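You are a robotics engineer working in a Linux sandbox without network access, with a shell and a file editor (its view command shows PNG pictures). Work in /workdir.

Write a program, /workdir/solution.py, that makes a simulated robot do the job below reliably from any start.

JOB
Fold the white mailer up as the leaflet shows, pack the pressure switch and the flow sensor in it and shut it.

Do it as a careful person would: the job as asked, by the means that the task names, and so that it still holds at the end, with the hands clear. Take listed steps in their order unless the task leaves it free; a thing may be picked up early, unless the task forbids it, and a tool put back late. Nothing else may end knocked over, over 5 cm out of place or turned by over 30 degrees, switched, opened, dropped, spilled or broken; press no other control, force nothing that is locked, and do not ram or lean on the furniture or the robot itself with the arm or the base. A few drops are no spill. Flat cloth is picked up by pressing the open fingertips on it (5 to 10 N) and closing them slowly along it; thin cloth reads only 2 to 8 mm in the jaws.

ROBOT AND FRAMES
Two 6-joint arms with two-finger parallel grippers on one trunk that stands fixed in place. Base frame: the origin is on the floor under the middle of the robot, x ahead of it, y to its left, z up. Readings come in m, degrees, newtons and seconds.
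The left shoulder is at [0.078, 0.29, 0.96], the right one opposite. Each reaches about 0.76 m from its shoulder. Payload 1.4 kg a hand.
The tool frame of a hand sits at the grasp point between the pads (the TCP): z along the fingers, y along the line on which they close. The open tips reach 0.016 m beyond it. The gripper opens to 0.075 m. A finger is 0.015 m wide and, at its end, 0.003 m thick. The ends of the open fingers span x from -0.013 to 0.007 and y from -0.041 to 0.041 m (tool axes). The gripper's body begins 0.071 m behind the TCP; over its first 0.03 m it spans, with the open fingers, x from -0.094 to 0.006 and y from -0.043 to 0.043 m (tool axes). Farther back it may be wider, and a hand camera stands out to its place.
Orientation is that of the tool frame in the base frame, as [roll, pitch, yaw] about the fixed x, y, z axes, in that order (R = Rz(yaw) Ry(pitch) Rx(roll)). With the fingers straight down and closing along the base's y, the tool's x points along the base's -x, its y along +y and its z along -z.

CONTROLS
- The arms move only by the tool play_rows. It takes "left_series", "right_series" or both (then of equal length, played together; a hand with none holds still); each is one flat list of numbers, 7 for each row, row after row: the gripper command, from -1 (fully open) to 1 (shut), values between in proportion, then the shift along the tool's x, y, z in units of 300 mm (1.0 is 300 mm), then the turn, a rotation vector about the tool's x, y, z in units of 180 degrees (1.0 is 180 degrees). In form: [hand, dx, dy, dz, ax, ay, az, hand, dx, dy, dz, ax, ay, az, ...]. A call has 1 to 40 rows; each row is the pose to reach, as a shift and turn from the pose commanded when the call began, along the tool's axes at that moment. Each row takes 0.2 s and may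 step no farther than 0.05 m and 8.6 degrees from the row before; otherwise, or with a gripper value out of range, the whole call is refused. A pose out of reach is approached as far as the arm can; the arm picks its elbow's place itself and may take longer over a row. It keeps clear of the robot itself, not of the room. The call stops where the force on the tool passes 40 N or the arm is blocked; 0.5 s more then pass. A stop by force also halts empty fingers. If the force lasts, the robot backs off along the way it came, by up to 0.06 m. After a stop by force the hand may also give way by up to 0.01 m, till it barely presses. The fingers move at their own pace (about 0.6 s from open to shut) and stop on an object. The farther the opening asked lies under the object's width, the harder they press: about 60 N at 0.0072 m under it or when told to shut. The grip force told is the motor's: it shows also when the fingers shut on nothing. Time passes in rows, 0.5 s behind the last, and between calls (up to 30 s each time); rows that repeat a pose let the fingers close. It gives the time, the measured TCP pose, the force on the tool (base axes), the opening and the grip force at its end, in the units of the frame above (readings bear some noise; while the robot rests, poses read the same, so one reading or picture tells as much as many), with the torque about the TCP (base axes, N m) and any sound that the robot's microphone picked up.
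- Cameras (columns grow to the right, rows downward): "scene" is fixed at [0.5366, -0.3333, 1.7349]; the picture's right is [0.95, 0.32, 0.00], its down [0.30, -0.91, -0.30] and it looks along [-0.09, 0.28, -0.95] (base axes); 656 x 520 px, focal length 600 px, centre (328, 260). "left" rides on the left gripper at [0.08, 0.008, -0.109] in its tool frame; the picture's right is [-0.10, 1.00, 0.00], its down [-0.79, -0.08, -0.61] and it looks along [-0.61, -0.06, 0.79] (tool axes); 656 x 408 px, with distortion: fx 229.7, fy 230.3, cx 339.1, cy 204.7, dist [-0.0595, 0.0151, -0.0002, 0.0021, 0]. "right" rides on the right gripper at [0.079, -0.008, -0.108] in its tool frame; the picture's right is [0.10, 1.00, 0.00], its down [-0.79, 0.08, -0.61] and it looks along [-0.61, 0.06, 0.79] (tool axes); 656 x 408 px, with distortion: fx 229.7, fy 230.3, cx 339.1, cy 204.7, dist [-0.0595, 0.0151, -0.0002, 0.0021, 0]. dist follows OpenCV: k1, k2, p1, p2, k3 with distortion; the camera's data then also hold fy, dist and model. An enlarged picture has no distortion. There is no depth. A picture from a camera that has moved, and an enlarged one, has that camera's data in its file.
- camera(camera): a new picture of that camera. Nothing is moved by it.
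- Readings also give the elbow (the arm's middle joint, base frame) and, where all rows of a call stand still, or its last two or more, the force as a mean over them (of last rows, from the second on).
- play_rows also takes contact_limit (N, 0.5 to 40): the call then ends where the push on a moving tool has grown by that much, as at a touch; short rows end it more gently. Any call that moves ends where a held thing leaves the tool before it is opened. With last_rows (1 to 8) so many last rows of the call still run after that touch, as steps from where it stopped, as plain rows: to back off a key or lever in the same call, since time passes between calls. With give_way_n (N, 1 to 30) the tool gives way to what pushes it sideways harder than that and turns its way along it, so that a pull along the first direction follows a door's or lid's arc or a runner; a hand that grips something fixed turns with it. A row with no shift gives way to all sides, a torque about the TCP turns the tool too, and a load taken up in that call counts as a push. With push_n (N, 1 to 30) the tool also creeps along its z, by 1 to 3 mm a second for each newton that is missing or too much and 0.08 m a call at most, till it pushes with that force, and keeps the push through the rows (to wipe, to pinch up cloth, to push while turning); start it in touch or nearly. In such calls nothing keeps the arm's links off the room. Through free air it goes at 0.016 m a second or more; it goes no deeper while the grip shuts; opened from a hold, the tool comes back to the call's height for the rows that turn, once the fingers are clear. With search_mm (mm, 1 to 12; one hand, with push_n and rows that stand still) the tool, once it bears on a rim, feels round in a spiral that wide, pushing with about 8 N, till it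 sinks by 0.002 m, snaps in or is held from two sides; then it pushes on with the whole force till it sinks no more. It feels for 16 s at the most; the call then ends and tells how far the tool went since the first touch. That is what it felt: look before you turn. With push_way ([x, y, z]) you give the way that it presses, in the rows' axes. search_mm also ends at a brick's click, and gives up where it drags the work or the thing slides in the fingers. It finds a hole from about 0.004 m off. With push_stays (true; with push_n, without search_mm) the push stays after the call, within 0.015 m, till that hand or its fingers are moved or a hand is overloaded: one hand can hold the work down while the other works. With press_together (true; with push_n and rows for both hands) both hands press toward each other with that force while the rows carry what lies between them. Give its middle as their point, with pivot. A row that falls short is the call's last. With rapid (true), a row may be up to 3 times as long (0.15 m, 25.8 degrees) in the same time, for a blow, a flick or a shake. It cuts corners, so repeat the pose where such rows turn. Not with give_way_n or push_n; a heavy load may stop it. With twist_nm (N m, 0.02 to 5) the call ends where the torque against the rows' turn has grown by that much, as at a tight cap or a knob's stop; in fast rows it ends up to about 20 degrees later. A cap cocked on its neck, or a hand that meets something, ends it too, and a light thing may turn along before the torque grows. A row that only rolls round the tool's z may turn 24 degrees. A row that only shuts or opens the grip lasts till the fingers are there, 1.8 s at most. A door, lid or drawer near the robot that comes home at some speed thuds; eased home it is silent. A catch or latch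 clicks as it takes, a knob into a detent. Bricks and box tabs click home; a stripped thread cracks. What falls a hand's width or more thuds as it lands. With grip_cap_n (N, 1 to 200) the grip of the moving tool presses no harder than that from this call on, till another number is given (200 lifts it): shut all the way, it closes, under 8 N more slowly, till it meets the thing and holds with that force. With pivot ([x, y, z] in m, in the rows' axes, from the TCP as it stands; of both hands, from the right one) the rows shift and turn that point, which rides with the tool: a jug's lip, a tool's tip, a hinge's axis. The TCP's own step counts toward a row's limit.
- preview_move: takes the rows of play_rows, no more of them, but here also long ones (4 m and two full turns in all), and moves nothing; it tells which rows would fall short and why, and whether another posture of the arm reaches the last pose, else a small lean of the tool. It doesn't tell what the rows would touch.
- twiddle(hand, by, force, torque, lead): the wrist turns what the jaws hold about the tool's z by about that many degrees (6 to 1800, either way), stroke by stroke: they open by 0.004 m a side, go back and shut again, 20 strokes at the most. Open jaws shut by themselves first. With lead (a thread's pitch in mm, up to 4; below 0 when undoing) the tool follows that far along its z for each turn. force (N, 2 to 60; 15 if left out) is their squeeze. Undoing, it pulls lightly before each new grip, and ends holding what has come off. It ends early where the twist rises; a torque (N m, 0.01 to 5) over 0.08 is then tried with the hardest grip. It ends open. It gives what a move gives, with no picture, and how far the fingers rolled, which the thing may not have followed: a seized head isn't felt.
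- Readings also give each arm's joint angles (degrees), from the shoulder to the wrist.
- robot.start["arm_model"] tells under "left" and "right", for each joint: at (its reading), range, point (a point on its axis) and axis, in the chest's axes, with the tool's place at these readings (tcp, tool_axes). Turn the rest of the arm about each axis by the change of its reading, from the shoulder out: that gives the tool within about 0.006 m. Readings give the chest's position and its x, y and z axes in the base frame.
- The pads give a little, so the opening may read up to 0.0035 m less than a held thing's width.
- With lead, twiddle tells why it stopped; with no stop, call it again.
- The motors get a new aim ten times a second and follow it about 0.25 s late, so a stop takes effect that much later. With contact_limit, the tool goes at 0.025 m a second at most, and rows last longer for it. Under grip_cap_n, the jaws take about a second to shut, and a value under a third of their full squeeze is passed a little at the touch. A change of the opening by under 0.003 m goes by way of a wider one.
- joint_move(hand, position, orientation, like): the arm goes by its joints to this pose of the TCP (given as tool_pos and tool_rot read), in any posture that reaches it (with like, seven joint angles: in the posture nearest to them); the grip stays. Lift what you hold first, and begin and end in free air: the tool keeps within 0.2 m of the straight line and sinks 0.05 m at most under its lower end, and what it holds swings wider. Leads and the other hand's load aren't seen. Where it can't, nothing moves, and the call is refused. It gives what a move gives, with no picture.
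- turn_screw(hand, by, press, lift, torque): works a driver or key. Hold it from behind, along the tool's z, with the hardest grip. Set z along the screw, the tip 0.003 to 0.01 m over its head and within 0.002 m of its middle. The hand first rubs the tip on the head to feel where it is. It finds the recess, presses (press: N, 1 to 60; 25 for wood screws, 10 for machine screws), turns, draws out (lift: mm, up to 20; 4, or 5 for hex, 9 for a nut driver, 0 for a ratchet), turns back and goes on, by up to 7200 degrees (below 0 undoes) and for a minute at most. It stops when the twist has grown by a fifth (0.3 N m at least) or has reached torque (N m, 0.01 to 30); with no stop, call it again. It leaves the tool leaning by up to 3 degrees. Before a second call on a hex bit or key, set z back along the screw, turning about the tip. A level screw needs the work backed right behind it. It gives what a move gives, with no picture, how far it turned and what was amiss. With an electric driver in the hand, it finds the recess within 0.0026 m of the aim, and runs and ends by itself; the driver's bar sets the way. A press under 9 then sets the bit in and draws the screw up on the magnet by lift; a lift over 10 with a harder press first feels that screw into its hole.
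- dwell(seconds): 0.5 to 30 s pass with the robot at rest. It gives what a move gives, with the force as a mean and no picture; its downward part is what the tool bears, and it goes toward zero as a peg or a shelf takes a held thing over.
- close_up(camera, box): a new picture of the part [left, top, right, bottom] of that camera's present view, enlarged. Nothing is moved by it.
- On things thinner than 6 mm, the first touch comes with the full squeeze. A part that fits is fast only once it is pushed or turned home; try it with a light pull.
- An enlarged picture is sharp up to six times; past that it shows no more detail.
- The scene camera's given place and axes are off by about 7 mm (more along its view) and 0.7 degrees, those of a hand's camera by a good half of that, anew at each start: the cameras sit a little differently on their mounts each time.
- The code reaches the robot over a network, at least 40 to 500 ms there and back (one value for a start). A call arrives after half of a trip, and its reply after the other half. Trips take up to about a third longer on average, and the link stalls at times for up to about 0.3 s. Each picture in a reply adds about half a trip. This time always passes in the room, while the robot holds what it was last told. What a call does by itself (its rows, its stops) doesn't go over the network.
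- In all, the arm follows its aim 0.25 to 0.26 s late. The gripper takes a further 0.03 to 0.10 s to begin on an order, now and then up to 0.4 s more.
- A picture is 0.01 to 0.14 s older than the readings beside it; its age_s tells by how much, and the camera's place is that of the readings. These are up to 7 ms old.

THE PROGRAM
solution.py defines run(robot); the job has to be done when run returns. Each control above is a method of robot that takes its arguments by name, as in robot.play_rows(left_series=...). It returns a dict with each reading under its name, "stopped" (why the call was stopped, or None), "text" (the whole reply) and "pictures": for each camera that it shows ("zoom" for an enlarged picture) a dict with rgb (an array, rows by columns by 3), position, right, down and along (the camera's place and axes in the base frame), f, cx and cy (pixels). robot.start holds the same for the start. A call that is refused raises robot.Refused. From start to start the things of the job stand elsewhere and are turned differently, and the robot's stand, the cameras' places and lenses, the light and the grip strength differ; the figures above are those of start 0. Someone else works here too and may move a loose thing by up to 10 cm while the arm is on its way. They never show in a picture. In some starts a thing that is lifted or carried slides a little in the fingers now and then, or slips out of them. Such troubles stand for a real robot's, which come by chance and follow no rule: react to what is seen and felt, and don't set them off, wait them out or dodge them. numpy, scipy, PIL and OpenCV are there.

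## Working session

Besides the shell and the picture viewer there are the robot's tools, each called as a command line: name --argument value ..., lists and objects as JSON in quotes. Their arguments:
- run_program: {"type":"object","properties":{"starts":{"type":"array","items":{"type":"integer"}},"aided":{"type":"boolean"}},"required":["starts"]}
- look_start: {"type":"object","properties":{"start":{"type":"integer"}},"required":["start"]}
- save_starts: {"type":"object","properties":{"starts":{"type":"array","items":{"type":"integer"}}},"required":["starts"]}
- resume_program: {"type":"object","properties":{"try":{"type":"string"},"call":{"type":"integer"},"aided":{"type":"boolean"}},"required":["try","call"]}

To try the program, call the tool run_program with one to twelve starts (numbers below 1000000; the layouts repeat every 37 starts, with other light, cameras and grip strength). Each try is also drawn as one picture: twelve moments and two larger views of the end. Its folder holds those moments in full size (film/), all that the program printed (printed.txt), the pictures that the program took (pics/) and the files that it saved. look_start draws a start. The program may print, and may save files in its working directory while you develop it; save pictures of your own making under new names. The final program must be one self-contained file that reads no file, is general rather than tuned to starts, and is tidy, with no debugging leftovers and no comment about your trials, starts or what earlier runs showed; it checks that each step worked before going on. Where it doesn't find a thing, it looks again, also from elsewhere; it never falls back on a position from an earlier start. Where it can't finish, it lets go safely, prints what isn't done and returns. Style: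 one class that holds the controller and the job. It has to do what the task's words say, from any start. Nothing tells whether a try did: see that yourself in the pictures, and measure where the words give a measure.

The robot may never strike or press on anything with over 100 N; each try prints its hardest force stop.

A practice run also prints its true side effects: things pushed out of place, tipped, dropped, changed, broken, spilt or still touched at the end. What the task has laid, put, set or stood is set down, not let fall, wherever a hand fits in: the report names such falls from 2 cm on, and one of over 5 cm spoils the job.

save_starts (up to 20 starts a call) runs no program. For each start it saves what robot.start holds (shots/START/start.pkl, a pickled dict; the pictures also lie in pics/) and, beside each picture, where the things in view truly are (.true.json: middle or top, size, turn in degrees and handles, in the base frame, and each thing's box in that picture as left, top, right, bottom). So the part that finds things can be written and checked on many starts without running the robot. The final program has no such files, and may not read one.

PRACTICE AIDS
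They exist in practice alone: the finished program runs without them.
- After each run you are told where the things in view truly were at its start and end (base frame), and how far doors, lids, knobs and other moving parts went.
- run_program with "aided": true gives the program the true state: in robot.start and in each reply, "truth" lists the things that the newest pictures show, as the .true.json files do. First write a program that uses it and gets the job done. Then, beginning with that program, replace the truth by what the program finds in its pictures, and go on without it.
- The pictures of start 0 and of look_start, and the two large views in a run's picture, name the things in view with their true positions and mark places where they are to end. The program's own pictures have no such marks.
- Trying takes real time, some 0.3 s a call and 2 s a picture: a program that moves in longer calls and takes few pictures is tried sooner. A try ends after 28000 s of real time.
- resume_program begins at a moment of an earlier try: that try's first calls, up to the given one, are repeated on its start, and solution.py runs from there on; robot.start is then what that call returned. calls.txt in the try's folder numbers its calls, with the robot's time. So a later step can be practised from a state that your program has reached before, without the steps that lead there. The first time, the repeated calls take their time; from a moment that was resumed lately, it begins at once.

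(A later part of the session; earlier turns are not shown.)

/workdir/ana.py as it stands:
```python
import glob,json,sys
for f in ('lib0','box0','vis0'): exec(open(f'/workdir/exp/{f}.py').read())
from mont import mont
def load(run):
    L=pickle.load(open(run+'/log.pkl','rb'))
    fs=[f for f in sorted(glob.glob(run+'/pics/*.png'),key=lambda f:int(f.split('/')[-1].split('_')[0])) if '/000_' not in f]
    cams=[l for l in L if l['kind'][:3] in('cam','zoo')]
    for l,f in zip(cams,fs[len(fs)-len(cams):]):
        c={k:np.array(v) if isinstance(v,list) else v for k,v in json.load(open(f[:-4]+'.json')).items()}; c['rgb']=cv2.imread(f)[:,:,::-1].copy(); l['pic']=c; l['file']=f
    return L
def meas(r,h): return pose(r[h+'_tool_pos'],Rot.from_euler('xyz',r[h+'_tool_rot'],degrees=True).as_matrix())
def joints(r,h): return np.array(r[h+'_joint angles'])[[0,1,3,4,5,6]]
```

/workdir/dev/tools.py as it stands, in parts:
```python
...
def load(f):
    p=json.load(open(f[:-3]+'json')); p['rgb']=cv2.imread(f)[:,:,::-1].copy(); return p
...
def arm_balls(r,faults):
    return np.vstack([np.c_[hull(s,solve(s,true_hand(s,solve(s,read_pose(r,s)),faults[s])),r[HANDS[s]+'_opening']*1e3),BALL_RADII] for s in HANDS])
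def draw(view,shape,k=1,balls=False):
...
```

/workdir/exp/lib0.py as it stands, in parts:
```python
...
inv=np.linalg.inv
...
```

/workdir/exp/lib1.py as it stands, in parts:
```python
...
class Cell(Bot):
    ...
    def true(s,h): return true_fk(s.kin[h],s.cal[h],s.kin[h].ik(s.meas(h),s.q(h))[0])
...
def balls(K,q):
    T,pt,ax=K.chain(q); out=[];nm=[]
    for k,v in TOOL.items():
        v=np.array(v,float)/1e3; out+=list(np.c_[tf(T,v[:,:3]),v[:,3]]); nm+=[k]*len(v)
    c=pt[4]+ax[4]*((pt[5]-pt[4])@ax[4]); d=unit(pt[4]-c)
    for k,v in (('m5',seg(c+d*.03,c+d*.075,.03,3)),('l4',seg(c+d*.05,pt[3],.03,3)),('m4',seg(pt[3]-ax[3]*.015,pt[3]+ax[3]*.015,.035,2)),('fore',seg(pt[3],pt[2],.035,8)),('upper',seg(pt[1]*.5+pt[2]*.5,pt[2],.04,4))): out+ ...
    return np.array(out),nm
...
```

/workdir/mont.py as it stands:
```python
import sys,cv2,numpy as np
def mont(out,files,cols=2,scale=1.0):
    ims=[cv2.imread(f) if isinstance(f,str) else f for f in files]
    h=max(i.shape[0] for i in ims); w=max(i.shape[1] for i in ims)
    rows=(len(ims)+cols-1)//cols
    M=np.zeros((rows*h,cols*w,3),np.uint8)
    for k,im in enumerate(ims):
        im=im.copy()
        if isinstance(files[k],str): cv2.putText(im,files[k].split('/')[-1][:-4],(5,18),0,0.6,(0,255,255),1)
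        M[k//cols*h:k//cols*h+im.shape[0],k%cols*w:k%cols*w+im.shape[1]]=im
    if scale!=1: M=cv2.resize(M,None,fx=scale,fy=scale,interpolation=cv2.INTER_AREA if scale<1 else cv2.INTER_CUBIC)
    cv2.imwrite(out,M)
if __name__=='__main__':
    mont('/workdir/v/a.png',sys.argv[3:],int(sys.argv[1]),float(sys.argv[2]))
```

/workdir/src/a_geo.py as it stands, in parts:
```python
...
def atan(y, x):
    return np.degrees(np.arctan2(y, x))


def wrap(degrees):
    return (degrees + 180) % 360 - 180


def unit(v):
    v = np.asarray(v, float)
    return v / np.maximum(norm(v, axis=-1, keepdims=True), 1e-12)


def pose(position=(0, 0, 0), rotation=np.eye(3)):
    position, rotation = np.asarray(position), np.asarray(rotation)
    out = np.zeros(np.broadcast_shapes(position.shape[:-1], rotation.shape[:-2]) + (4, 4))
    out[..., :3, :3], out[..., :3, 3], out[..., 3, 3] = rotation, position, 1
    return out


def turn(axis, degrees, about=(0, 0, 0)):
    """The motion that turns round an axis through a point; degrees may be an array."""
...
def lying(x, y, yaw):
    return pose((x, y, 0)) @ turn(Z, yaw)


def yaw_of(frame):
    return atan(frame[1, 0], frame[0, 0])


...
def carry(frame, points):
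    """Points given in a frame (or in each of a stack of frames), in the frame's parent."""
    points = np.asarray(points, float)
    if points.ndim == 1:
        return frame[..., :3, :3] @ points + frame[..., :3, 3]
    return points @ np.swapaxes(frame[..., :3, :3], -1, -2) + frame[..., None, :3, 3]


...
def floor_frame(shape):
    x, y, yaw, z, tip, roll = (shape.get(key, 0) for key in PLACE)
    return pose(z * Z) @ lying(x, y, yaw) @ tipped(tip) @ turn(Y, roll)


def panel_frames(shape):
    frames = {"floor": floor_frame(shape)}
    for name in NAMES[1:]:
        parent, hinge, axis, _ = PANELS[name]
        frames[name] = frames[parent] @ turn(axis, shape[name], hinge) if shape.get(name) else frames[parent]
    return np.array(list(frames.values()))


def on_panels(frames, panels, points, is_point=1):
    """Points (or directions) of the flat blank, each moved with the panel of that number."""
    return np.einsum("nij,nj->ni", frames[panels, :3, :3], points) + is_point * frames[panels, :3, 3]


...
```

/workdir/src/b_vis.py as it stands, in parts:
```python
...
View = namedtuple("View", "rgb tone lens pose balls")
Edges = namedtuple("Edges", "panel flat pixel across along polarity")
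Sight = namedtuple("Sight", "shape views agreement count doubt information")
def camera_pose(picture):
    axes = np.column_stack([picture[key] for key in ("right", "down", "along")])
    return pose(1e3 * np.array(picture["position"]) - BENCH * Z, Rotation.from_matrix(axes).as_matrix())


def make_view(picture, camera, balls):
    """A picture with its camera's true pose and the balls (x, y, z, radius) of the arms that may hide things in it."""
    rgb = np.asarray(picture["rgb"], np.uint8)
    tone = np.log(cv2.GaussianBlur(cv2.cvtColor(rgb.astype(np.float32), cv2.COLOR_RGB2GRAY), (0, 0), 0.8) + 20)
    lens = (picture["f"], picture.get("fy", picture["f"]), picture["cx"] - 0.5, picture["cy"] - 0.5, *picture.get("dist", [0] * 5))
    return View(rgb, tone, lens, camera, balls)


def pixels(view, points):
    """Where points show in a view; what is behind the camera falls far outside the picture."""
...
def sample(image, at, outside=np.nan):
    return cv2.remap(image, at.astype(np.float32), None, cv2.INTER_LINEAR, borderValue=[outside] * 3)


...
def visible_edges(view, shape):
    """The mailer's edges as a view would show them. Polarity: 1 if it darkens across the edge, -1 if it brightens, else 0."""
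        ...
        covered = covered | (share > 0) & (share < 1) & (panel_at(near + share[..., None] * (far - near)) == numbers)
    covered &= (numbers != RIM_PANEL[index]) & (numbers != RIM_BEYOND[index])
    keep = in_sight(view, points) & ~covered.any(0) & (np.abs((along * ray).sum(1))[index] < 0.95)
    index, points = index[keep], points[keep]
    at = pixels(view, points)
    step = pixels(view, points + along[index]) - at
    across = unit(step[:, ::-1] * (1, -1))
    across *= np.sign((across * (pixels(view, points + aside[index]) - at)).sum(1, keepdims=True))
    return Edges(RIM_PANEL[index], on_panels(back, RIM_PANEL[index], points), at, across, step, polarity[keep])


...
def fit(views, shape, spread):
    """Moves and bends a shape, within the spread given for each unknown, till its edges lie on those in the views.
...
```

View /workdir/v/a.png

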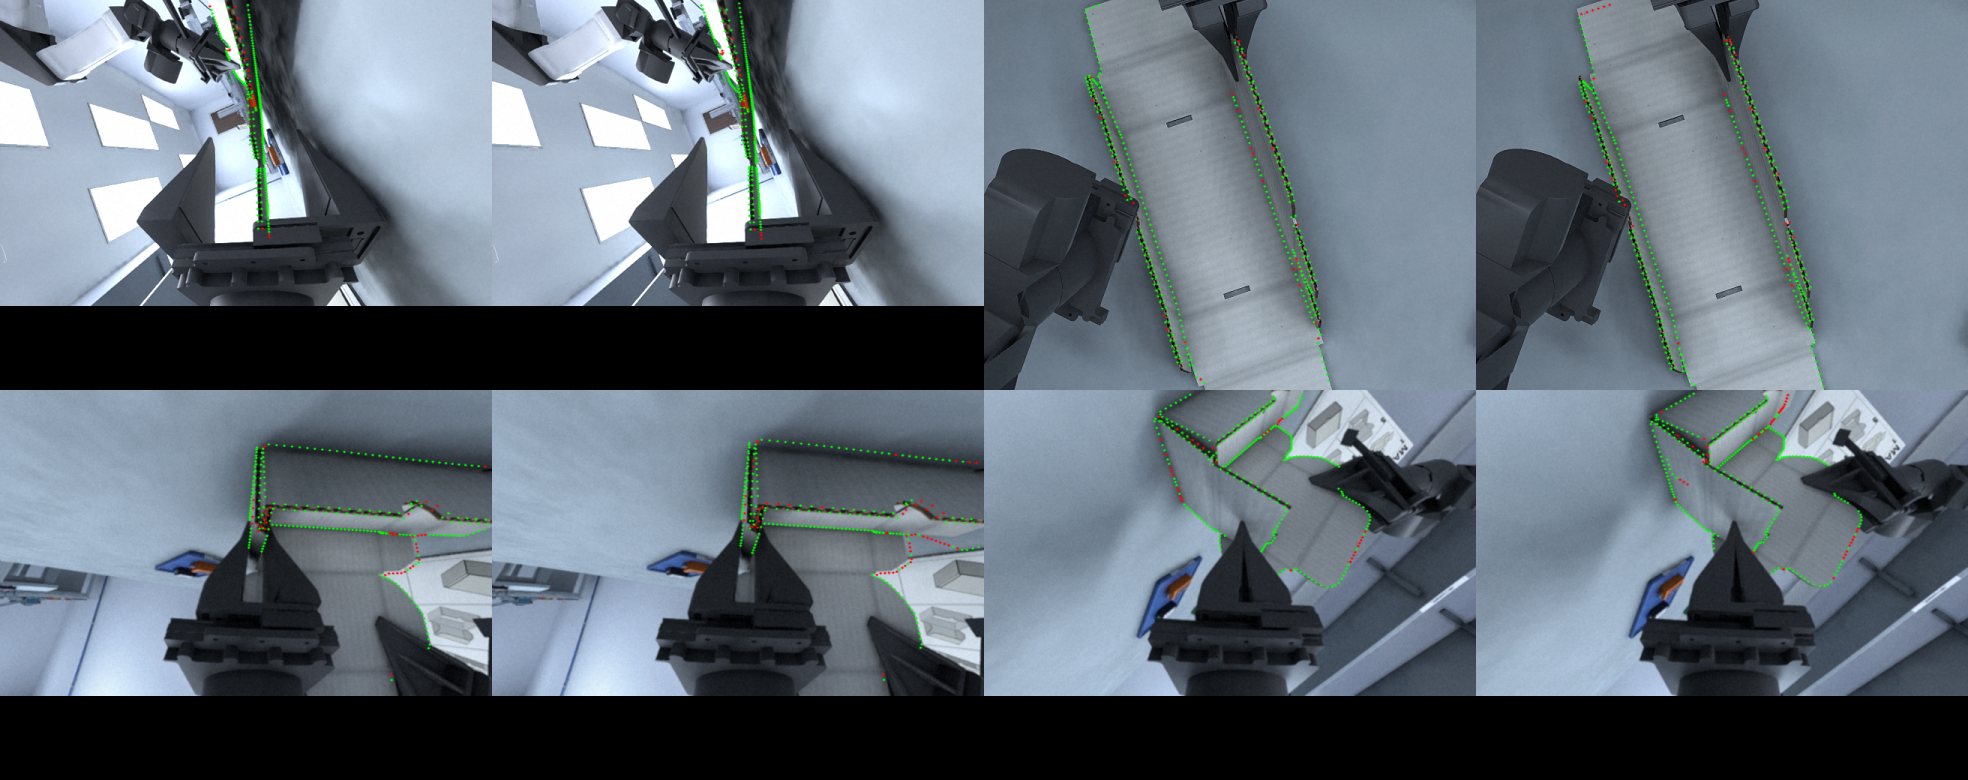

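```bash
cd /workdir; for r in 047; do echo "== $r"; cat runs/${r}_start14/out.txt | grep -o '^[0-9]* [a-z0-9-]*:\||.*' | paste -sd' ' | sed 's/: |/:/g; s/[0-9]* \([a-z0-9-]*:\)/\1/g' | cut -c1-900; done; cat > dev/layouts.py <<'E'
exec(open('/workdir/dev/tools.py').read())
ims=[]; L={}
for s in range(37):
    A={}
    for c in ('left','right','scene'):
        T={t['name']:t for t in json.load(open(f'shots/{s}/pics/000_{c}.true.json'))['things']}; A.update(T)
        if c!='scene' and all('box' in T.get(k,{}) for k in('flow sensor','pressure switch')):
            b=np.array([T[k]['box'] for k in('flow sensor','pressure switch')]); c0=((b[:,:2].min(0)+b[:,2:].max(0))/2); im=cv2.imread(f'shots/{s}/pics/000_{c}.png')
            ims.append((-(b[:,2:]-b[:,:2]).prod(1).sum(),cv2.resize(cv2.getRectSubPix(im,(130,100),tuple(c0)),None,fx=3,fy=3,interpolation=2)))
    L[s]={k.split()[-1]:(A[k]['centre'][0]*1e3,A[k]['centre'][1]*1e3,A[k]['yaw']) for k in('white mailer','flow sensor','pressure switch','mailer leaflet') if k in A}
    m,l=L[s]['mailer'],L[s].get('leaflet'); t=''
    if l: F=inv(lying(*l)); t=f"rel mailer {carry(F,(*m[:2],0))[:2].round()} {wrap(m[2]-l[2])} items {carry(F,[(*L[s][k][:2],0) for k in('sensor','switch') if k in L[s]] or [(0,0,0)]).mean(0)[:2].round()}"
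    print(s,np.array(l or 0).round(),t)
pickle.dump(L,open('v/layouts.pkl','wb'))
ims.sort(key=lambda a:a[0]); mont('v/a.png',[i for _,i in ims[:4]],4)
E
python3 dev/layouts.py | sed 's/\.//g; s/  */ /g'
```

```text
== 047
out: bear_r=72 fear_r=-4 fear: fear_r=14 fear: fear_r=51 front=90 fear: fear_r=113 front=87 fear: fear_r=127 front=82 fear: fear_r=139 front=79 out: fear_r=70 lean: back=86 out: tilt: outer_l=3 top_l=5 in: set: back=87 inner_r=7 outer_l=1 outer_r=14 top_r=8 up: back=84 bear_r=73 inner_r=8 outer_r=28 top_r=10 up: back=84 bear_r=81 fear_r=75 inner_r=7 lid=5 outer_r=51 top_r=8 up: bear_r=86 fear_r=83 inner_r=6 outer_r=73 top_r=7 up: bear_r=89 fear_r=88 front=74 outer_r=86 roll45: bear_r=118 fear_r=100 inner_r=12 outer_r=93 top_r=25 roll75: bear_r=98 fear_r=97 inner_r=14 outer_r=91 top_r=56 roll105: bear_r=90 inner_r=37 top_r=67 roll135: fear_r=96 inner_r=76 top_r=61 roll150: fear_r=89 inner_r=94 outer_r=88 top_r=58 roll165: inner_r=107 top_r=54 roll180: inner_r=117 outer_r=90 shut: fear_r=90 front=76 inner_r=123 top_r=55 open: bear_r=82 fear_r=77 inner_r=69 outer_r=54 top_r=34 snap:
0 0 
1 0 
2 0 
3 [592 355 -39] rel mailer [ 143 -366] 840 items [ 355 -444]
4 0 
5 0 
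6 0 
7 0 
8 0 
9 0 
10 0 
11 0 
12 0 
13 0 
14 0 
15 0 
16 0 
17 0 
18 0 
19 0 
20 [704 463 -58] rel mailer [ 197 -385] 410 items [ 529 -336]
21 0 
22 0 
23 0 
24 0 
25 0 
26 0 
27 0 
28 0 
29 0 
30 0 
31 0 
32 0 
33 0 
34 0 
35 0 
36 0 
```

View /workdir/v/a.png

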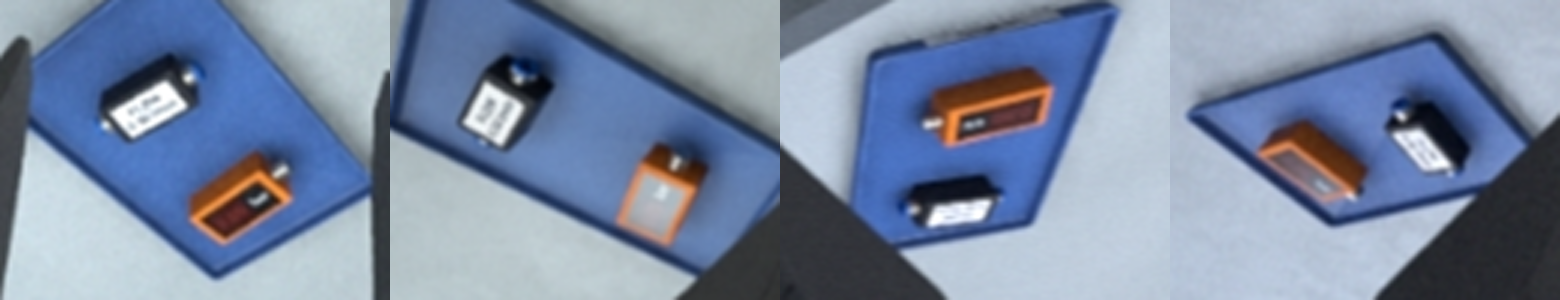

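```bash
cd /workdir; python3 - <<'E'
exec(open('/workdir/dev/tools.py').read())
L=pickle.load(open('v/layouts.pkl','rb')); ims=[]
for s in (3,20,10,21,22,28):
    p=load(f'shots/{s}/pics/000_scene.png'); v=make_view(p,camera_pose(p),np.zeros((0,4))); im=p['rgb'][:,:,::-1].copy(); print(s,v.pose[:3,3])
    if 'leaflet' in L[s]:
        F=lying(*L[s]['leaflet']); P=[(-210,-96,0),(210,-96,0),(210,-96+135,265),(-210,-96+135,265)]
        cv2.polylines(im,[pixels(v,carry(F,P)).round().astype('i4')],True,(0,0,255))
    ims.append(im)
mont('v/a.png',ims,3,.9)
E
```

```text
3 [ 117.1 -357.  1064.3]
20 [ 342.1 -174.9 1003.7]
10 [ 528.3 -668.8  673.1]
21 [ 733.3 -781.5  357.8]
22 [ 18.7  14.7 738.4]
28 [ 520.7 -819.5  437.7]
```

View /workdir/v/a.png

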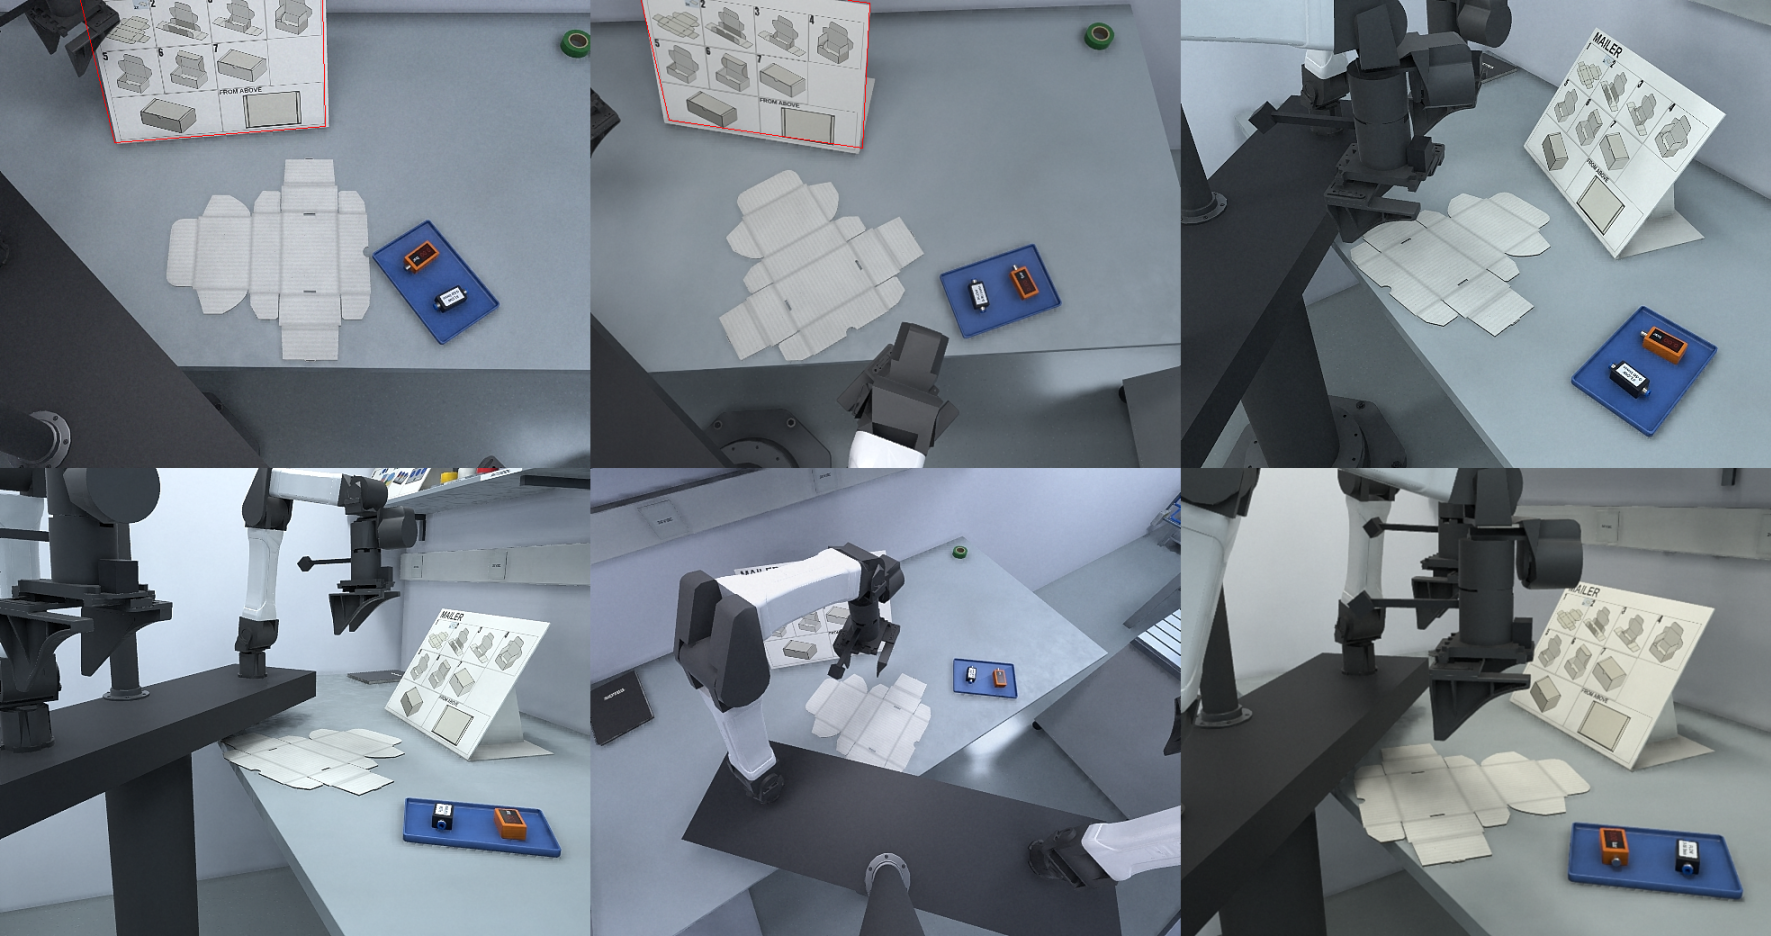

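```bash
cd /workdir; cat > src/c_find.py <<'E'


# ---------------------------------------------------------------- finding things

DIRECTIONS = 16


def sweep(view, outline, places, yaws, slack):
    """Tries an outline at every place and yaw; gives the best (merit, x, y, yaw) for each yaw, the best first.

    outline(yaw) gives points on its edges, and points a little way along them with the bright side to the left.
    """
    slope = np.dstack(np.gradient(view.tone)[::-1])
    strength = np.clip((norm(slope, axis=2) - 0.008) / 0.015, 0, 1)
    heading = atan(slope[..., 1], slope[..., 0]) + 90
    reach = int(slack * view.lens[0] / norm(view.pose[:3, 3] - places.mean(0)) + 0.5)
    disc = cv2.getStructuringElement(cv2.MORPH_ELLIPSE, (2 * reach + 1,) * 2)
    maps = np.array([cv2.blur(cv2.dilate(strength * (np.abs(wrap(heading - k * 360 / DIRECTIONS)) < 22), disc), (reach | 1,) * 2)
                     for k in range(DIRECTIONS)])
    maps = np.pad(maps - maps.mean(0) - 0.15, ((0, 0), (1, 1), (1, 1)))
    best = []
    for yaw in yaws:
        at, onward = (pixels(view, points + places[:, None]) for points in outline(yaw))
        way = np.round(atan(*np.moveaxis((onward - at)[..., ::-1], -1, 0)) * DIRECTIONS / 360).astype(int) % DIRECTIONS
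        column, row = np.moveaxis(np.clip(at + 1.5, 0, np.array(maps.shape[:0:-1]) - 1).astype(int), -1, 0)
        merit = maps[way, row, column].sum(1)
        best.append((merit.max(), *places[merit.argmax(), :2], yaw))
    return sorted(best, reverse=True)


def grid(centre, reach, step):
    steps = np.arange(-reach, reach + 1, step)
    return np.array([(centre[0] + x, centre[1] + y, 0) for x in steps for y in steps if np.hypot(x, y) <= reach])


def find_mailer(view, shape, spread, reach):
    """Seeks the mailer, turned any way, within reach of where the shape has it."""
    centre = floor_frame(shape)[:3, 3]

    def outline(yaw):
        turned = {**shape, "yaw": yaw}
        edges, frames = visible_edges(view._replace(balls=view.balls[:0], lens=(30, 30, *view.lens[2:])), turned), panel_frames(turned)
        chosen = np.flatnonzero(edges.polarity >= 0)[::len(edges.panel) // 100 + 1]
        points = on_panels(frames, edges.panel, edges.flat)[chosen] - centre
        bright_left = np.sign(edges.across[:, 1] * edges.along[:, 0] - edges.across[:, 0] * edges.along[:, 1])
        return points, points + (edges.run * bright_left[:, None])[chosen]

    guesses = sweep(view, outline, grid(centre, reach, 12), range(-180, 180, 6), 8)[:6]
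    return max((fit([view], {**shape, "x": x, "y": y, "yaw": yaw}, {**spread, "x": 8, "y": 8, "yaw": 4}) for _, x, y, yaw in guesses),
               key=lambda sight: sight.count * sight.agreement)


LEAFLET = np.array([(-210, 0, 2), (210, 0, 2), (210, 178, 262), (-210, 178, 262)], float)


def find_leaflet(view, mailer):
    """How much of the leaflet's outline shows, and the frame at the middle of its foot."""
    sides = list(zip(LEAFLET, np.roll(LEAFLET, -1, 0), (30, 16, 10, 16)))
    points = np.vstack([np.linspace(a, b, count + 2)[1:-1] for a, b, count in sides])
    onward = points + np.vstack([np.tile(unit(b - a), (count, 1)) for a, b, count in sides])

    def outline(yaw):
        return carry(turn(Z, yaw), points), carry(turn(Z, yaw), onward)

    places = grid(mailer, 520, 16)
    places = places[(places[:, 0] > mailer[0] - 50) & (norm(places[:, :2] - mailer, axis=1) > 130)]
    merit, *place = max(sweep(view, outline, grid((x, y), 30, 5), yaw + np.arange(-6, 7, 1.5), 4)[0]
                        for _, x, y, yaw in sweep(view, outline, places, range(-180, 1, 5), 12)[:6])
    return merit / len(points), lying(*place)
E
python3 - <<'E'
s=open('/workdir/src/b_vis.py').read()
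s=s.replace('"panel flat pixel across along polarity"','"panel flat run pixel across along polarity"').replace("points), at, across, step, polarity[keep])","points), along[index], at, across, step, polarity[keep])")
open('/workdir/src/b_vis.py','w').write(s)
exec(open('/workdir/dev/tools.py').read())
for s,ox,oy,P in ((10,1181,0,[(1523,147),(1617,258),(1726,114),(1593,28)]),(21,0,468,[(385,722),(471,762),(551,623),(440,608)])):
    p=load(f'shots/{s}/pics/000_scene.png'); v=make_view(p,camera_pose(p),np.zeros((0,4))); P=(np.array(P)-(ox,oy))/.9
    r=least_squares(lambda x:(pixels(v,carry(lying(*x[:3]),[(-210,0,2),(210,0,2),(210,x[3],x[4]),(-210,x[3],x[4])]))-P).ravel(),[550,350,-45,150,260]); print(r.x,r.fun)
E
cat > t4.py <<'E'
exec(open('/workdir/dev/tools.py').read())
L=pickle.load(open('v/layouts.pkl','rb')); ims=[]
for s in [int(a) for a in sys.argv[2:]] or range(int(sys.argv[1]),37,2):
    r=pickle.load(open(f'shots/{s}/start.pkl','rb')); p=r['pictures']['scene']; v=make_view(p,camera_pose(p),arm_balls(r,{k:np.zeros(15) for k in HANDS})); t=time.time()
    S=find_mailer(v,dict(x=380,y=50),{},330); t1=time.time(); m,F=find_leaflet(v,np.array([S.shape['x'],S.shape['y']]))
    e=np.array([S.shape[k] for k in('x','y','yaw')])-L[s]['mailer']
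    print(s,e.round().astype(int),f'{S.agreement:.2f} {S.count:.0f} leaf {m:.2f} {F[0,3]:.0f} {F[1,3]:.0f} {yaw_of(F):.0f}',f'{t1-t:.0f}s {time.time()-t1:.0f}s' if s<2 else '')
    im=draw(v,S.shape); cv2.polylines(im,[pixels(v,carry(F,LEAFLET)).round().astype('i4')],True,(0,0,255),2); cv2.imwrite(f'/tmp/f{s:02d}.png',im); pickle.dump(F,open(f'/tmp/leaf{s}.pkl','wb'))
E
export OMP_NUM_THREADS=1; python3 t4.py 0 > /tmp/a0 & python3 t4.py 1 >/tmp/a1; wait; paste /tmp/a0 /tmp/a1; python3 mont.py 8 .36 /tmp/f??.png
```

```text
[555.9 331.  -60.7 152.5 263. ] [-0.2  2.2  0.4 -0.4 -1.1 -1.9  1.2  2.1]
[439.7 389.2 -49.1 138.7 266. ] [ -0.5 -11.    0.3   5.4   0.2  -0.1  -0.2   0.1]
0 [ 5 -4  0] 0.95 372 leaf 0.38 297 -140 -45 2s 1s	1 [-15  12   0] 0.92 361 leaf 0.29 390 195 -174 2s 1s
2 [-4  8 -1] 0.93 237 leaf 0.35 527 328 -44 	3 [ 2 -9  0] 0.96 376 leaf 0.27 510 -357 -44 
4 [ -5 -18   1] 0.93 364 leaf 0.29 290 -81 -45 	5 [ 2 10  0] 0.95 338 leaf 0.25 587 -340 -45 
6 [-4 -5 -1] 0.95 315 leaf 0.41 528 285 -50 	7 [15  6  0] 0.92 309 leaf 0.37 319 -139 -45 
8 [20  6  0] 0.87 197 leaf 0.42 530 396 -43 	9 [-10 -14  -1] 0.92 324 leaf 0.31 496 379 -63 
10 [ 5 14 -1] 0.90 318 leaf 0.39 553 348 -58 	11 [-4 15  0] 0.94 350 leaf 0.25 294 -129 -45 
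12 [ 1 -1  0] 0.90 254 leaf 0.41 666 378 -54 	13 [ 8 -3  0] 0.96 357 leaf 0.37 721 257 -54 
14 [4 3 1] 0.95 347 leaf 0.34 564 270 -38 	15 [-21  13   0] 0.89 349 leaf 0.39 563 249 -44 
16 [-9 -8  0] 0.93 288 leaf 0.41 595 274 -50 	17 [-8 27  0] 0.72 239 leaf 0.26 443 -343 -38 
18 [ 3 11 -1] 0.88 269 leaf 0.23 440 -267 -45 	19 [ 4 21  0] 0.89 224 leaf 0.34 509 327 -44 
20 [-16  -2  -1] 0.95 373 leaf 0.43 608 414 -58 	21 [-3  0  0] 0.92 353 leaf 0.46 411 443 -48 
22 [-12 -10  -1] 0.78 304 leaf 0.23 387 -329 -40 	23 [-6  1  0] 0.92 324 leaf 0.43 524 419 -46 
24 [6 5 0] 0.96 271 leaf 0.41 672 -185 -86 	25 [-13  -2   0] 0.87 300 leaf 0.28 458 349 -40 
26 [ -7 -12   0] 0.95 370 leaf 0.41 534 236 -43 	27 [4 2 0] 0.85 253 leaf 0.24 607 -304 -45 
28 [  9 -41   0] 0.50 195 leaf 0.34 443 315 -52 	29 [-6 11 -1] 0.82 215 leaf 0.37 536 268 -55 
30 [-7  6  0] 0.94 309 leaf 0.31 282 19 -45 	31 [  3 -18  -1] 0.88 198 leaf 0.43 675 199 -41 
32 [  0 -24   0] 0.80 266 leaf 0.36 465 354 -55 	33 [-12 -10  -1] 0.93 286 leaf 0.21 405 240 -36 
34 [-21  -9   0] 0.94 305 leaf 0.40 614 251 -60 	35 [-12   6   0] 0.96 339 leaf 0.39 588 403 -50 
36 [13  4  0] 0.91 306 leaf 0.43 523 343 -60 	
```

View /workdir/v/a.png

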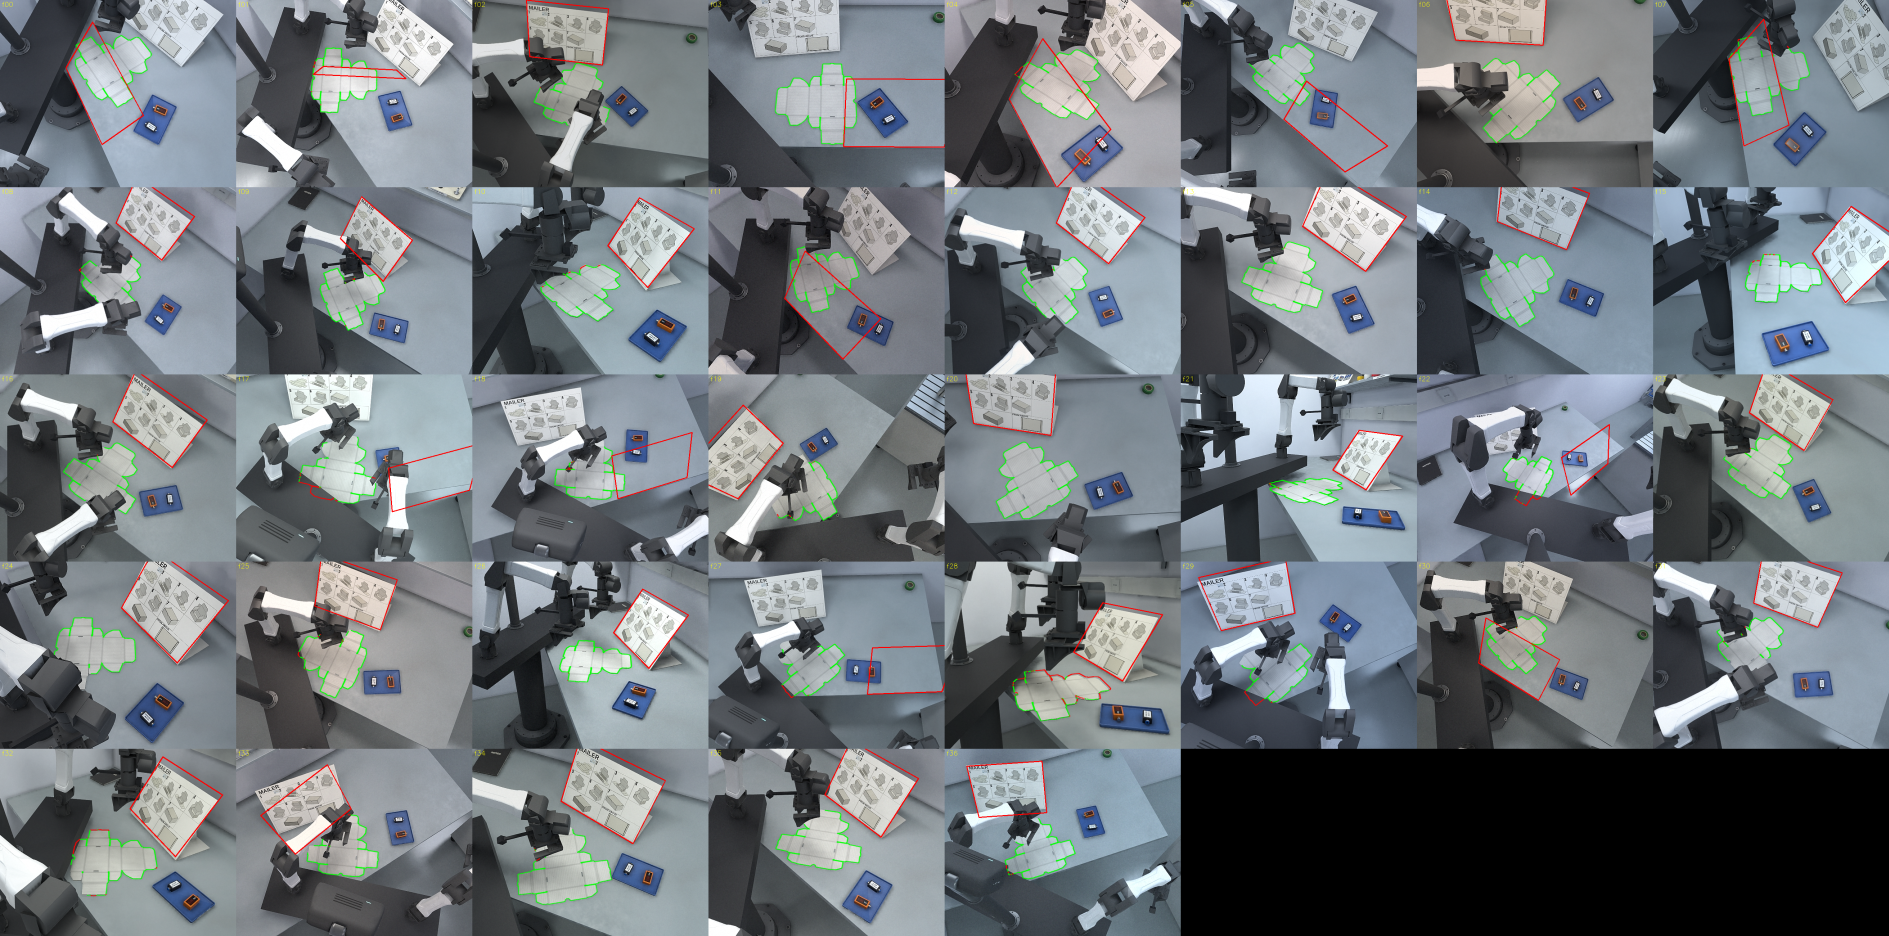

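```bash
cd /workdir; cat cal5.py | cut -c1-260 | head -40; ls runs/005_start14/pics/*.png | wc -l; ls runs | tr '\n' ' ' | cut -c1-400; python3 - <<'E'
s=open('/workdir/src/c_find.py').read()
s=s.replace("def sweep(view, outline, places, yaws, slack):","def sweep(view, outline, places, yaws, slack, bonus=None):")
s=s.replace("        merit = maps[way, row, column].sum(1)\n","        merit = maps[way, row, column].sum(1) + (bonus(places, yaw) if bonus else 0)\n")
s=s.replace("178, 262","150, 262")
s=s.replace('''    def outline(yaw):
        return carry(turn(Z, yaw), points), carry(turn(Z, yaw), onward)
''','''    paper = cv2.morphologyEx(view.tone, cv2.MORPH_CLOSE, np.ones((7, 7)))
    bright = paper > np.percentile(paper, 93) - 0.3
    printed = cv2.dilate(np.float32(bright & (paper > view.tone + 0.14)), np.ones((int(view.lens[0] / 25),) * 2)) * bright - 0.6
    sheet = np.linspace(*np.linspace(LEAFLET[:2], LEAFLET[:1:-1], 7)[1:-1].swapaxes(0, 1), 10)[1:-1].reshape(-1, 3)

    def outline(yaw):
        return carry(turn(Z, yaw), points), carry(turn(Z, yaw), onward)

    def print_inside(places, yaw):
        return sample(printed, pixels(view, carry(turn(Z, yaw), sheet) + places[:, None]), 0).sum(1)
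''').replace("\n\n    paper = ","\n    paper = ")
s=s.replace("1.5), 4)[0]","1.5), 4, print_inside)[0]").replace("5), 12)[:6]","5), 12, print_inside)[:6]")
s+='''

Block = namedtuple("Block", "frame size misfit")
SWITCH, SENSOR, TRAY = "pressure switch", "flow sensor", "tray"
BLOCKS = {SWITCH: (56, 32, 21), SENSOR: (48, 28, 20), TRAY: (190, 125, 10)}
CORNERS = np.array(list(itertools.product((-0.5, 0.5), (-0.5, 0.5), (0, 1))))
COMPASS = np.column_stack([cos(np.arange(0, 360, 10)), sin(np.arange(0, 360, 10))])


def patches(view, thing):
    """Outlines of the patches that have a thing's colour."""
    rgb = cv2.GaussianBlur(view.rgb.astype(np.float32), (0, 0), 0.8) + 8
    red, green, blue = np.moveaxis(rgb, -1, 0)
    if thing == SWITCH:
        mask = (red > 1.3 * green) & (red > 1.7 * blue) & (green > 1.05 * blue)
    elif thing == TRAY:
        mask = (blue > 1.65 * red) & (blue > 1.25 * green)
    else:
        mask = (rgb.max(-1) < 0.42 * np.percentile(blue, 75)) & (blue < 1.75 * red)
    mask = np.uint8(mask)
    if thing == SENSOR:
        for outline in patches(view, SWITCH):
            cv2.fillConvexPoly(mask, outline, 0)
        mask = cv2.morphologyEx(mask, cv2.MORPH_OPEN, np.ones((3, 3)))
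    mask = cv2.morphologyEx(mask, cv2.MORPH_CLOSE, np.ones((5, 5)))
    outlines = [cv2.convexHull(c)[:, 0] for c in cv2.findContours(mask, cv2.RETR_LIST, cv2.CHAIN_APPROX_SIMPLE)[0]]
    return [outline for outline in outlines if cv2.contourArea(outline) > 60]


def ground(view, at, height):
    """The points at that height which show at these pixels."""
    fx, fy, cx, cy, *distortion = view.lens
    rays = cv2.undistortPoints(np.float64(at)[:, None], np.array([[fx, 0, cx], [0, fy, cy], [0, 0, 1.]]), np.float64(distortion))[:, 0]
    rays = np.column_stack([rays, np.ones(len(rays))]) @ view.pose[:3, :3].T
    return view.pose[:3, 3] + rays * (height - view.pose[2, 3]) / np.minimum(rays[:, 2:], -1e-3)


def find_block(view, thing, near, reach, foot=3.0):
    """The block of a thing's size, lying on its back or side at that height, that fits a patch of its colour best."""
    length, width, height = BLOCKS[thing]
    found = []
    for outline in patches(view, thing):
        spots = ground(view, outline, foot + height / 2)
        middle, extent = (spots.min(0) + spots.max(0)) / 2, np.ptp(spots, axis=0).max()
        if norm(middle[:2] - near[:2]) > reach or not 0.6 * length < extent < 2.5 * length:
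            continue
        support = (outline @ COMPASS.T).max(0) + 0.5
        scale = norm(middle - view.pose[:3, 3]) / view.lens[0]
        for size in [(length, width, height)] + [(length, height, width)] * (thing != TRAY):
            def gaps(place):
                return scale * ((pixels(view, carry(lying(*place), CORNERS * size + foot * Z)) @ COMPASS.T).max(0) - support)

            best = min((least_squares(gaps, (*middle[:2], yaw), loss="soft_l1", max_nfev=15) for yaw in range(0, 180, 45)), key=lambda r: r.cost)
            found.append(Block(pose(foot * Z) @ lying(*best.x), size, np.abs(best.fun).mean() + 0.4 * (size[1] != width)))
    return min((block for block in found if block.misfit < 1.5 + length / 40), key=lambda block: block.misfit, default=None)
'''
open('/workdir/src/c_find.py','w').write(s)
E
cat > t4.py <<'E'
exec(open('/workdir/dev/tools.py').read())
L=pickle.load(open('v/layouts.pkl','rb')); ims=[]
for s in [int(a) for a in sys.argv[2:]] or range(int(sys.argv[1]),37,2):
    r=pickle.load(open(f'shots/{s}/start.pkl','rb')); p=r['pictures']['scene']; v=make_view(p,camera_pose(p),arm_balls(r,{k:np.zeros(15) for k in HANDS})); t=time.time()
    S=find_mailer(v,dict(x=380,y=50),dict(z=12,tip=.7,roll=.7),330)
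    v=v._replace(pose=lying(*L[s]['mailer'])@inv(floor_frame(S.shape))@v.pose); c=np.array(L[s]['mailer'][:2]); m,F=find_leaflet(v,c); im=v.rgb[:,:,::-1].copy(); o=''; B={}
    for th in BLOCKS:
        b=B[th]=find_block(v,th,c,600)
        if b is None: o+=' NONE'; continue
        cv2.polylines(im,[cv2.convexHull(pixels(v,carry(b.frame,CORNERS*b.size)).round().astype('i4'))],True,(0,255,255),1)
        T=L[s].get(th.split()[-1]); o+=f' |{b.misfit:.1f}'+('S' if b.size!=BLOCKS[th] else '')
        if T: e=carry(inv(lying(*T)),b.frame[:3,3]); o+=f' {e[0]:.0f} {e[1]:.0f} {wrap(2*(yaw_of(b.frame)-T[2]))/2:.0f}'
    print(s,f'{S.agreement:.2f} L{m:.2f}',o)
    cv2.polylines(im,[pixels(v,carry(F,LEAFLET)).round().astype('i4')],True,(0,0,255),2); cv2.imwrite(f'/tmp/f{s:02d}.png',im); pickle.dump((F,B[TRAY] and B[TRAY].frame,v.pose),open(f'v/leaf{s}.pkl','wb'))
E
export OMP_NUM_THREADS=1; python3 t4.py 0 > /tmp/a0 & python3 t4.py 1 >/tmp/a1; wait; paste /tmp/a0 /tmp/a1; python3 mont.py 8 .3 /tmp/f??.png
```

```text
from ana import *
exec(open('exp/lib1.py').read())
from scipy.optimize import least_squares
D=pickle.load(open('v/cal.pkl','rb')); out={}
for (run,h),v in D.items():
    K=Kin(v['m'],np.array([0,0,.96])); d=[x for x in v['d'] if x['n']>0.9*x['nv']]
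    def f(p):
        E=[]
        for x in d:
            T=true_fk(K,p,x['q']); Tt=x['Ct']@inv(inv(x['T'])@x['C']@dT(p[6:12]*np.r_[[1e-3]*3,[np.pi/180]*3])); E.append(np.r_[(Tt-T)[:3,3]*2e3,10*np.degrees(rv(Tt[:3,:3]@T[:3,:3].T))])
        return np.r_[np.ravel(E),p/CAL_SIGMA]
    s=least_squares(f,np.full(15,.01)); print(run,h,s.x,s.fun.std())
    st=int(run.split('start')[1]); st0=pickle.load(open(f'shots/{st}/start.pkl','rb'))
    o=out.setdefault(st,dict(model={},cal={},B=d[0]['B'],sc={k:v for k,v in st0['pictures']['scene'].items() if k!='rgb'})); o['model'][h]=v['m']; o['cal'][h]=s.x
pickle.dump(out,open('v/cals.pkl','wb'))
37
003_start34 004_start28 005_start14 005_start26 006_start28 007_start14 008_start14 009_start14 010_start14 011_start14 012_start14 013_start14 014_start14 015_start14 016_start14 017_start14 018_start14 019_start14 020_start14 021_start14 022_start14 023_start14 024_start14 025_start14 026_start14 027_start14 028_start14 029_start14 030_start14 031_start14 032_start14 033_start14 034_start14 035_
0 0.95 L0.43  |1.4S -4 1 -1 NONE |2.1	1 0.96 L0.62  |1.9S -6 1 -5 NONE |1.1
2 0.93 L0.63  |2.9S -4 -1 -7 NONE |1.0	3 0.96 L0.54  |2.7S -3 0 -6 NONE |1.9
4 0.93 L0.60  |1.7S -6 -3 3 NONE |1.2	5 0.95 L0.58  |1.6S -4 1 -2 NONE |2.1
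6 0.96 L0.57  |1.2S -6 -1 1 NONE |0.7	7 0.93 L0.62  |1.4S -7 -1 1 NONE |2.0
8 0.87 L0.68  |1.9S -3 3 -2 NONE |0.8	9 0.92 L0.53  NONE NONE |1.4
10 0.96 L0.73  |2.4 -3 -1 -4 NONE |1.7	11 0.94 L0.57  |2.4 -4 -1 -0 NONE |1.3
12 0.90 L0.67  NONE |2.6S -364 449 69 |1.2	13 0.96 L0.68  |2.3S -5 -1 -7 |2.2S 355 -768 64 |1.7
14 0.96 L0.57  |2.2S -2 -1 4 NONE |2.6	15 0.95 L0.72  |2.8 -9 -1 -4 NONE |1.9
16 0.93 L0.76  |1.8S -3 -1 5 NONE |1.0	17 0.72 L0.42  NONE |2.4S 4 -96 80 NONE
18 0.87 L0.64  |2.4S -1 1 -1 NONE |0.9	19 0.94 L0.63  |2.4S -5 -1 7 NONE |1.1
20 0.95 L0.62  |1.7S -5 3 1 NONE |1.0	21 0.92 L0.72  |2.0 4 -5 -4 NONE |2.2
22 0.78 L0.01  NONE NONE |1.0	23 0.92 L0.71  |2.3S -5 -0 -7 NONE |0.9
24 0.96 L0.72  |1.4S -5 3 0 NONE |1.9	25 0.92 L0.61  |1.8S -3 -0 6 NONE |1.0
26 0.95 L0.75  |2.9 -2 -1 -9 NONE |0.6	27 0.85 L0.72  |2.4S -6 2 5 NONE |1.3
28 0.94 L0.74  |1.8 -11 0 -2 NONE |1.1	29 0.82 L0.73  NONE |2.4S 135 -36 41 |2.4
30 0.94 L0.53  |2.4S -0 -2 7 |2.2S -359 -826 24 |0.8	31 0.88 L0.63  |1.7S -7 0 4 NONE |2.0
32 0.91 L0.74  |2.3 -5 2 1 NONE |1.3	33 0.93 L0.56  |1.8S -7 -0 -6 NONE |1.0
34 0.95 L0.70  |2.8 -4 2 -1 |1.8S 78 601 20 |1.2	35 0.96 L0.71  |1.8S -3 0 1 NONE |1.1
36 0.90 L0.55  NONE NONE |1.9	
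```

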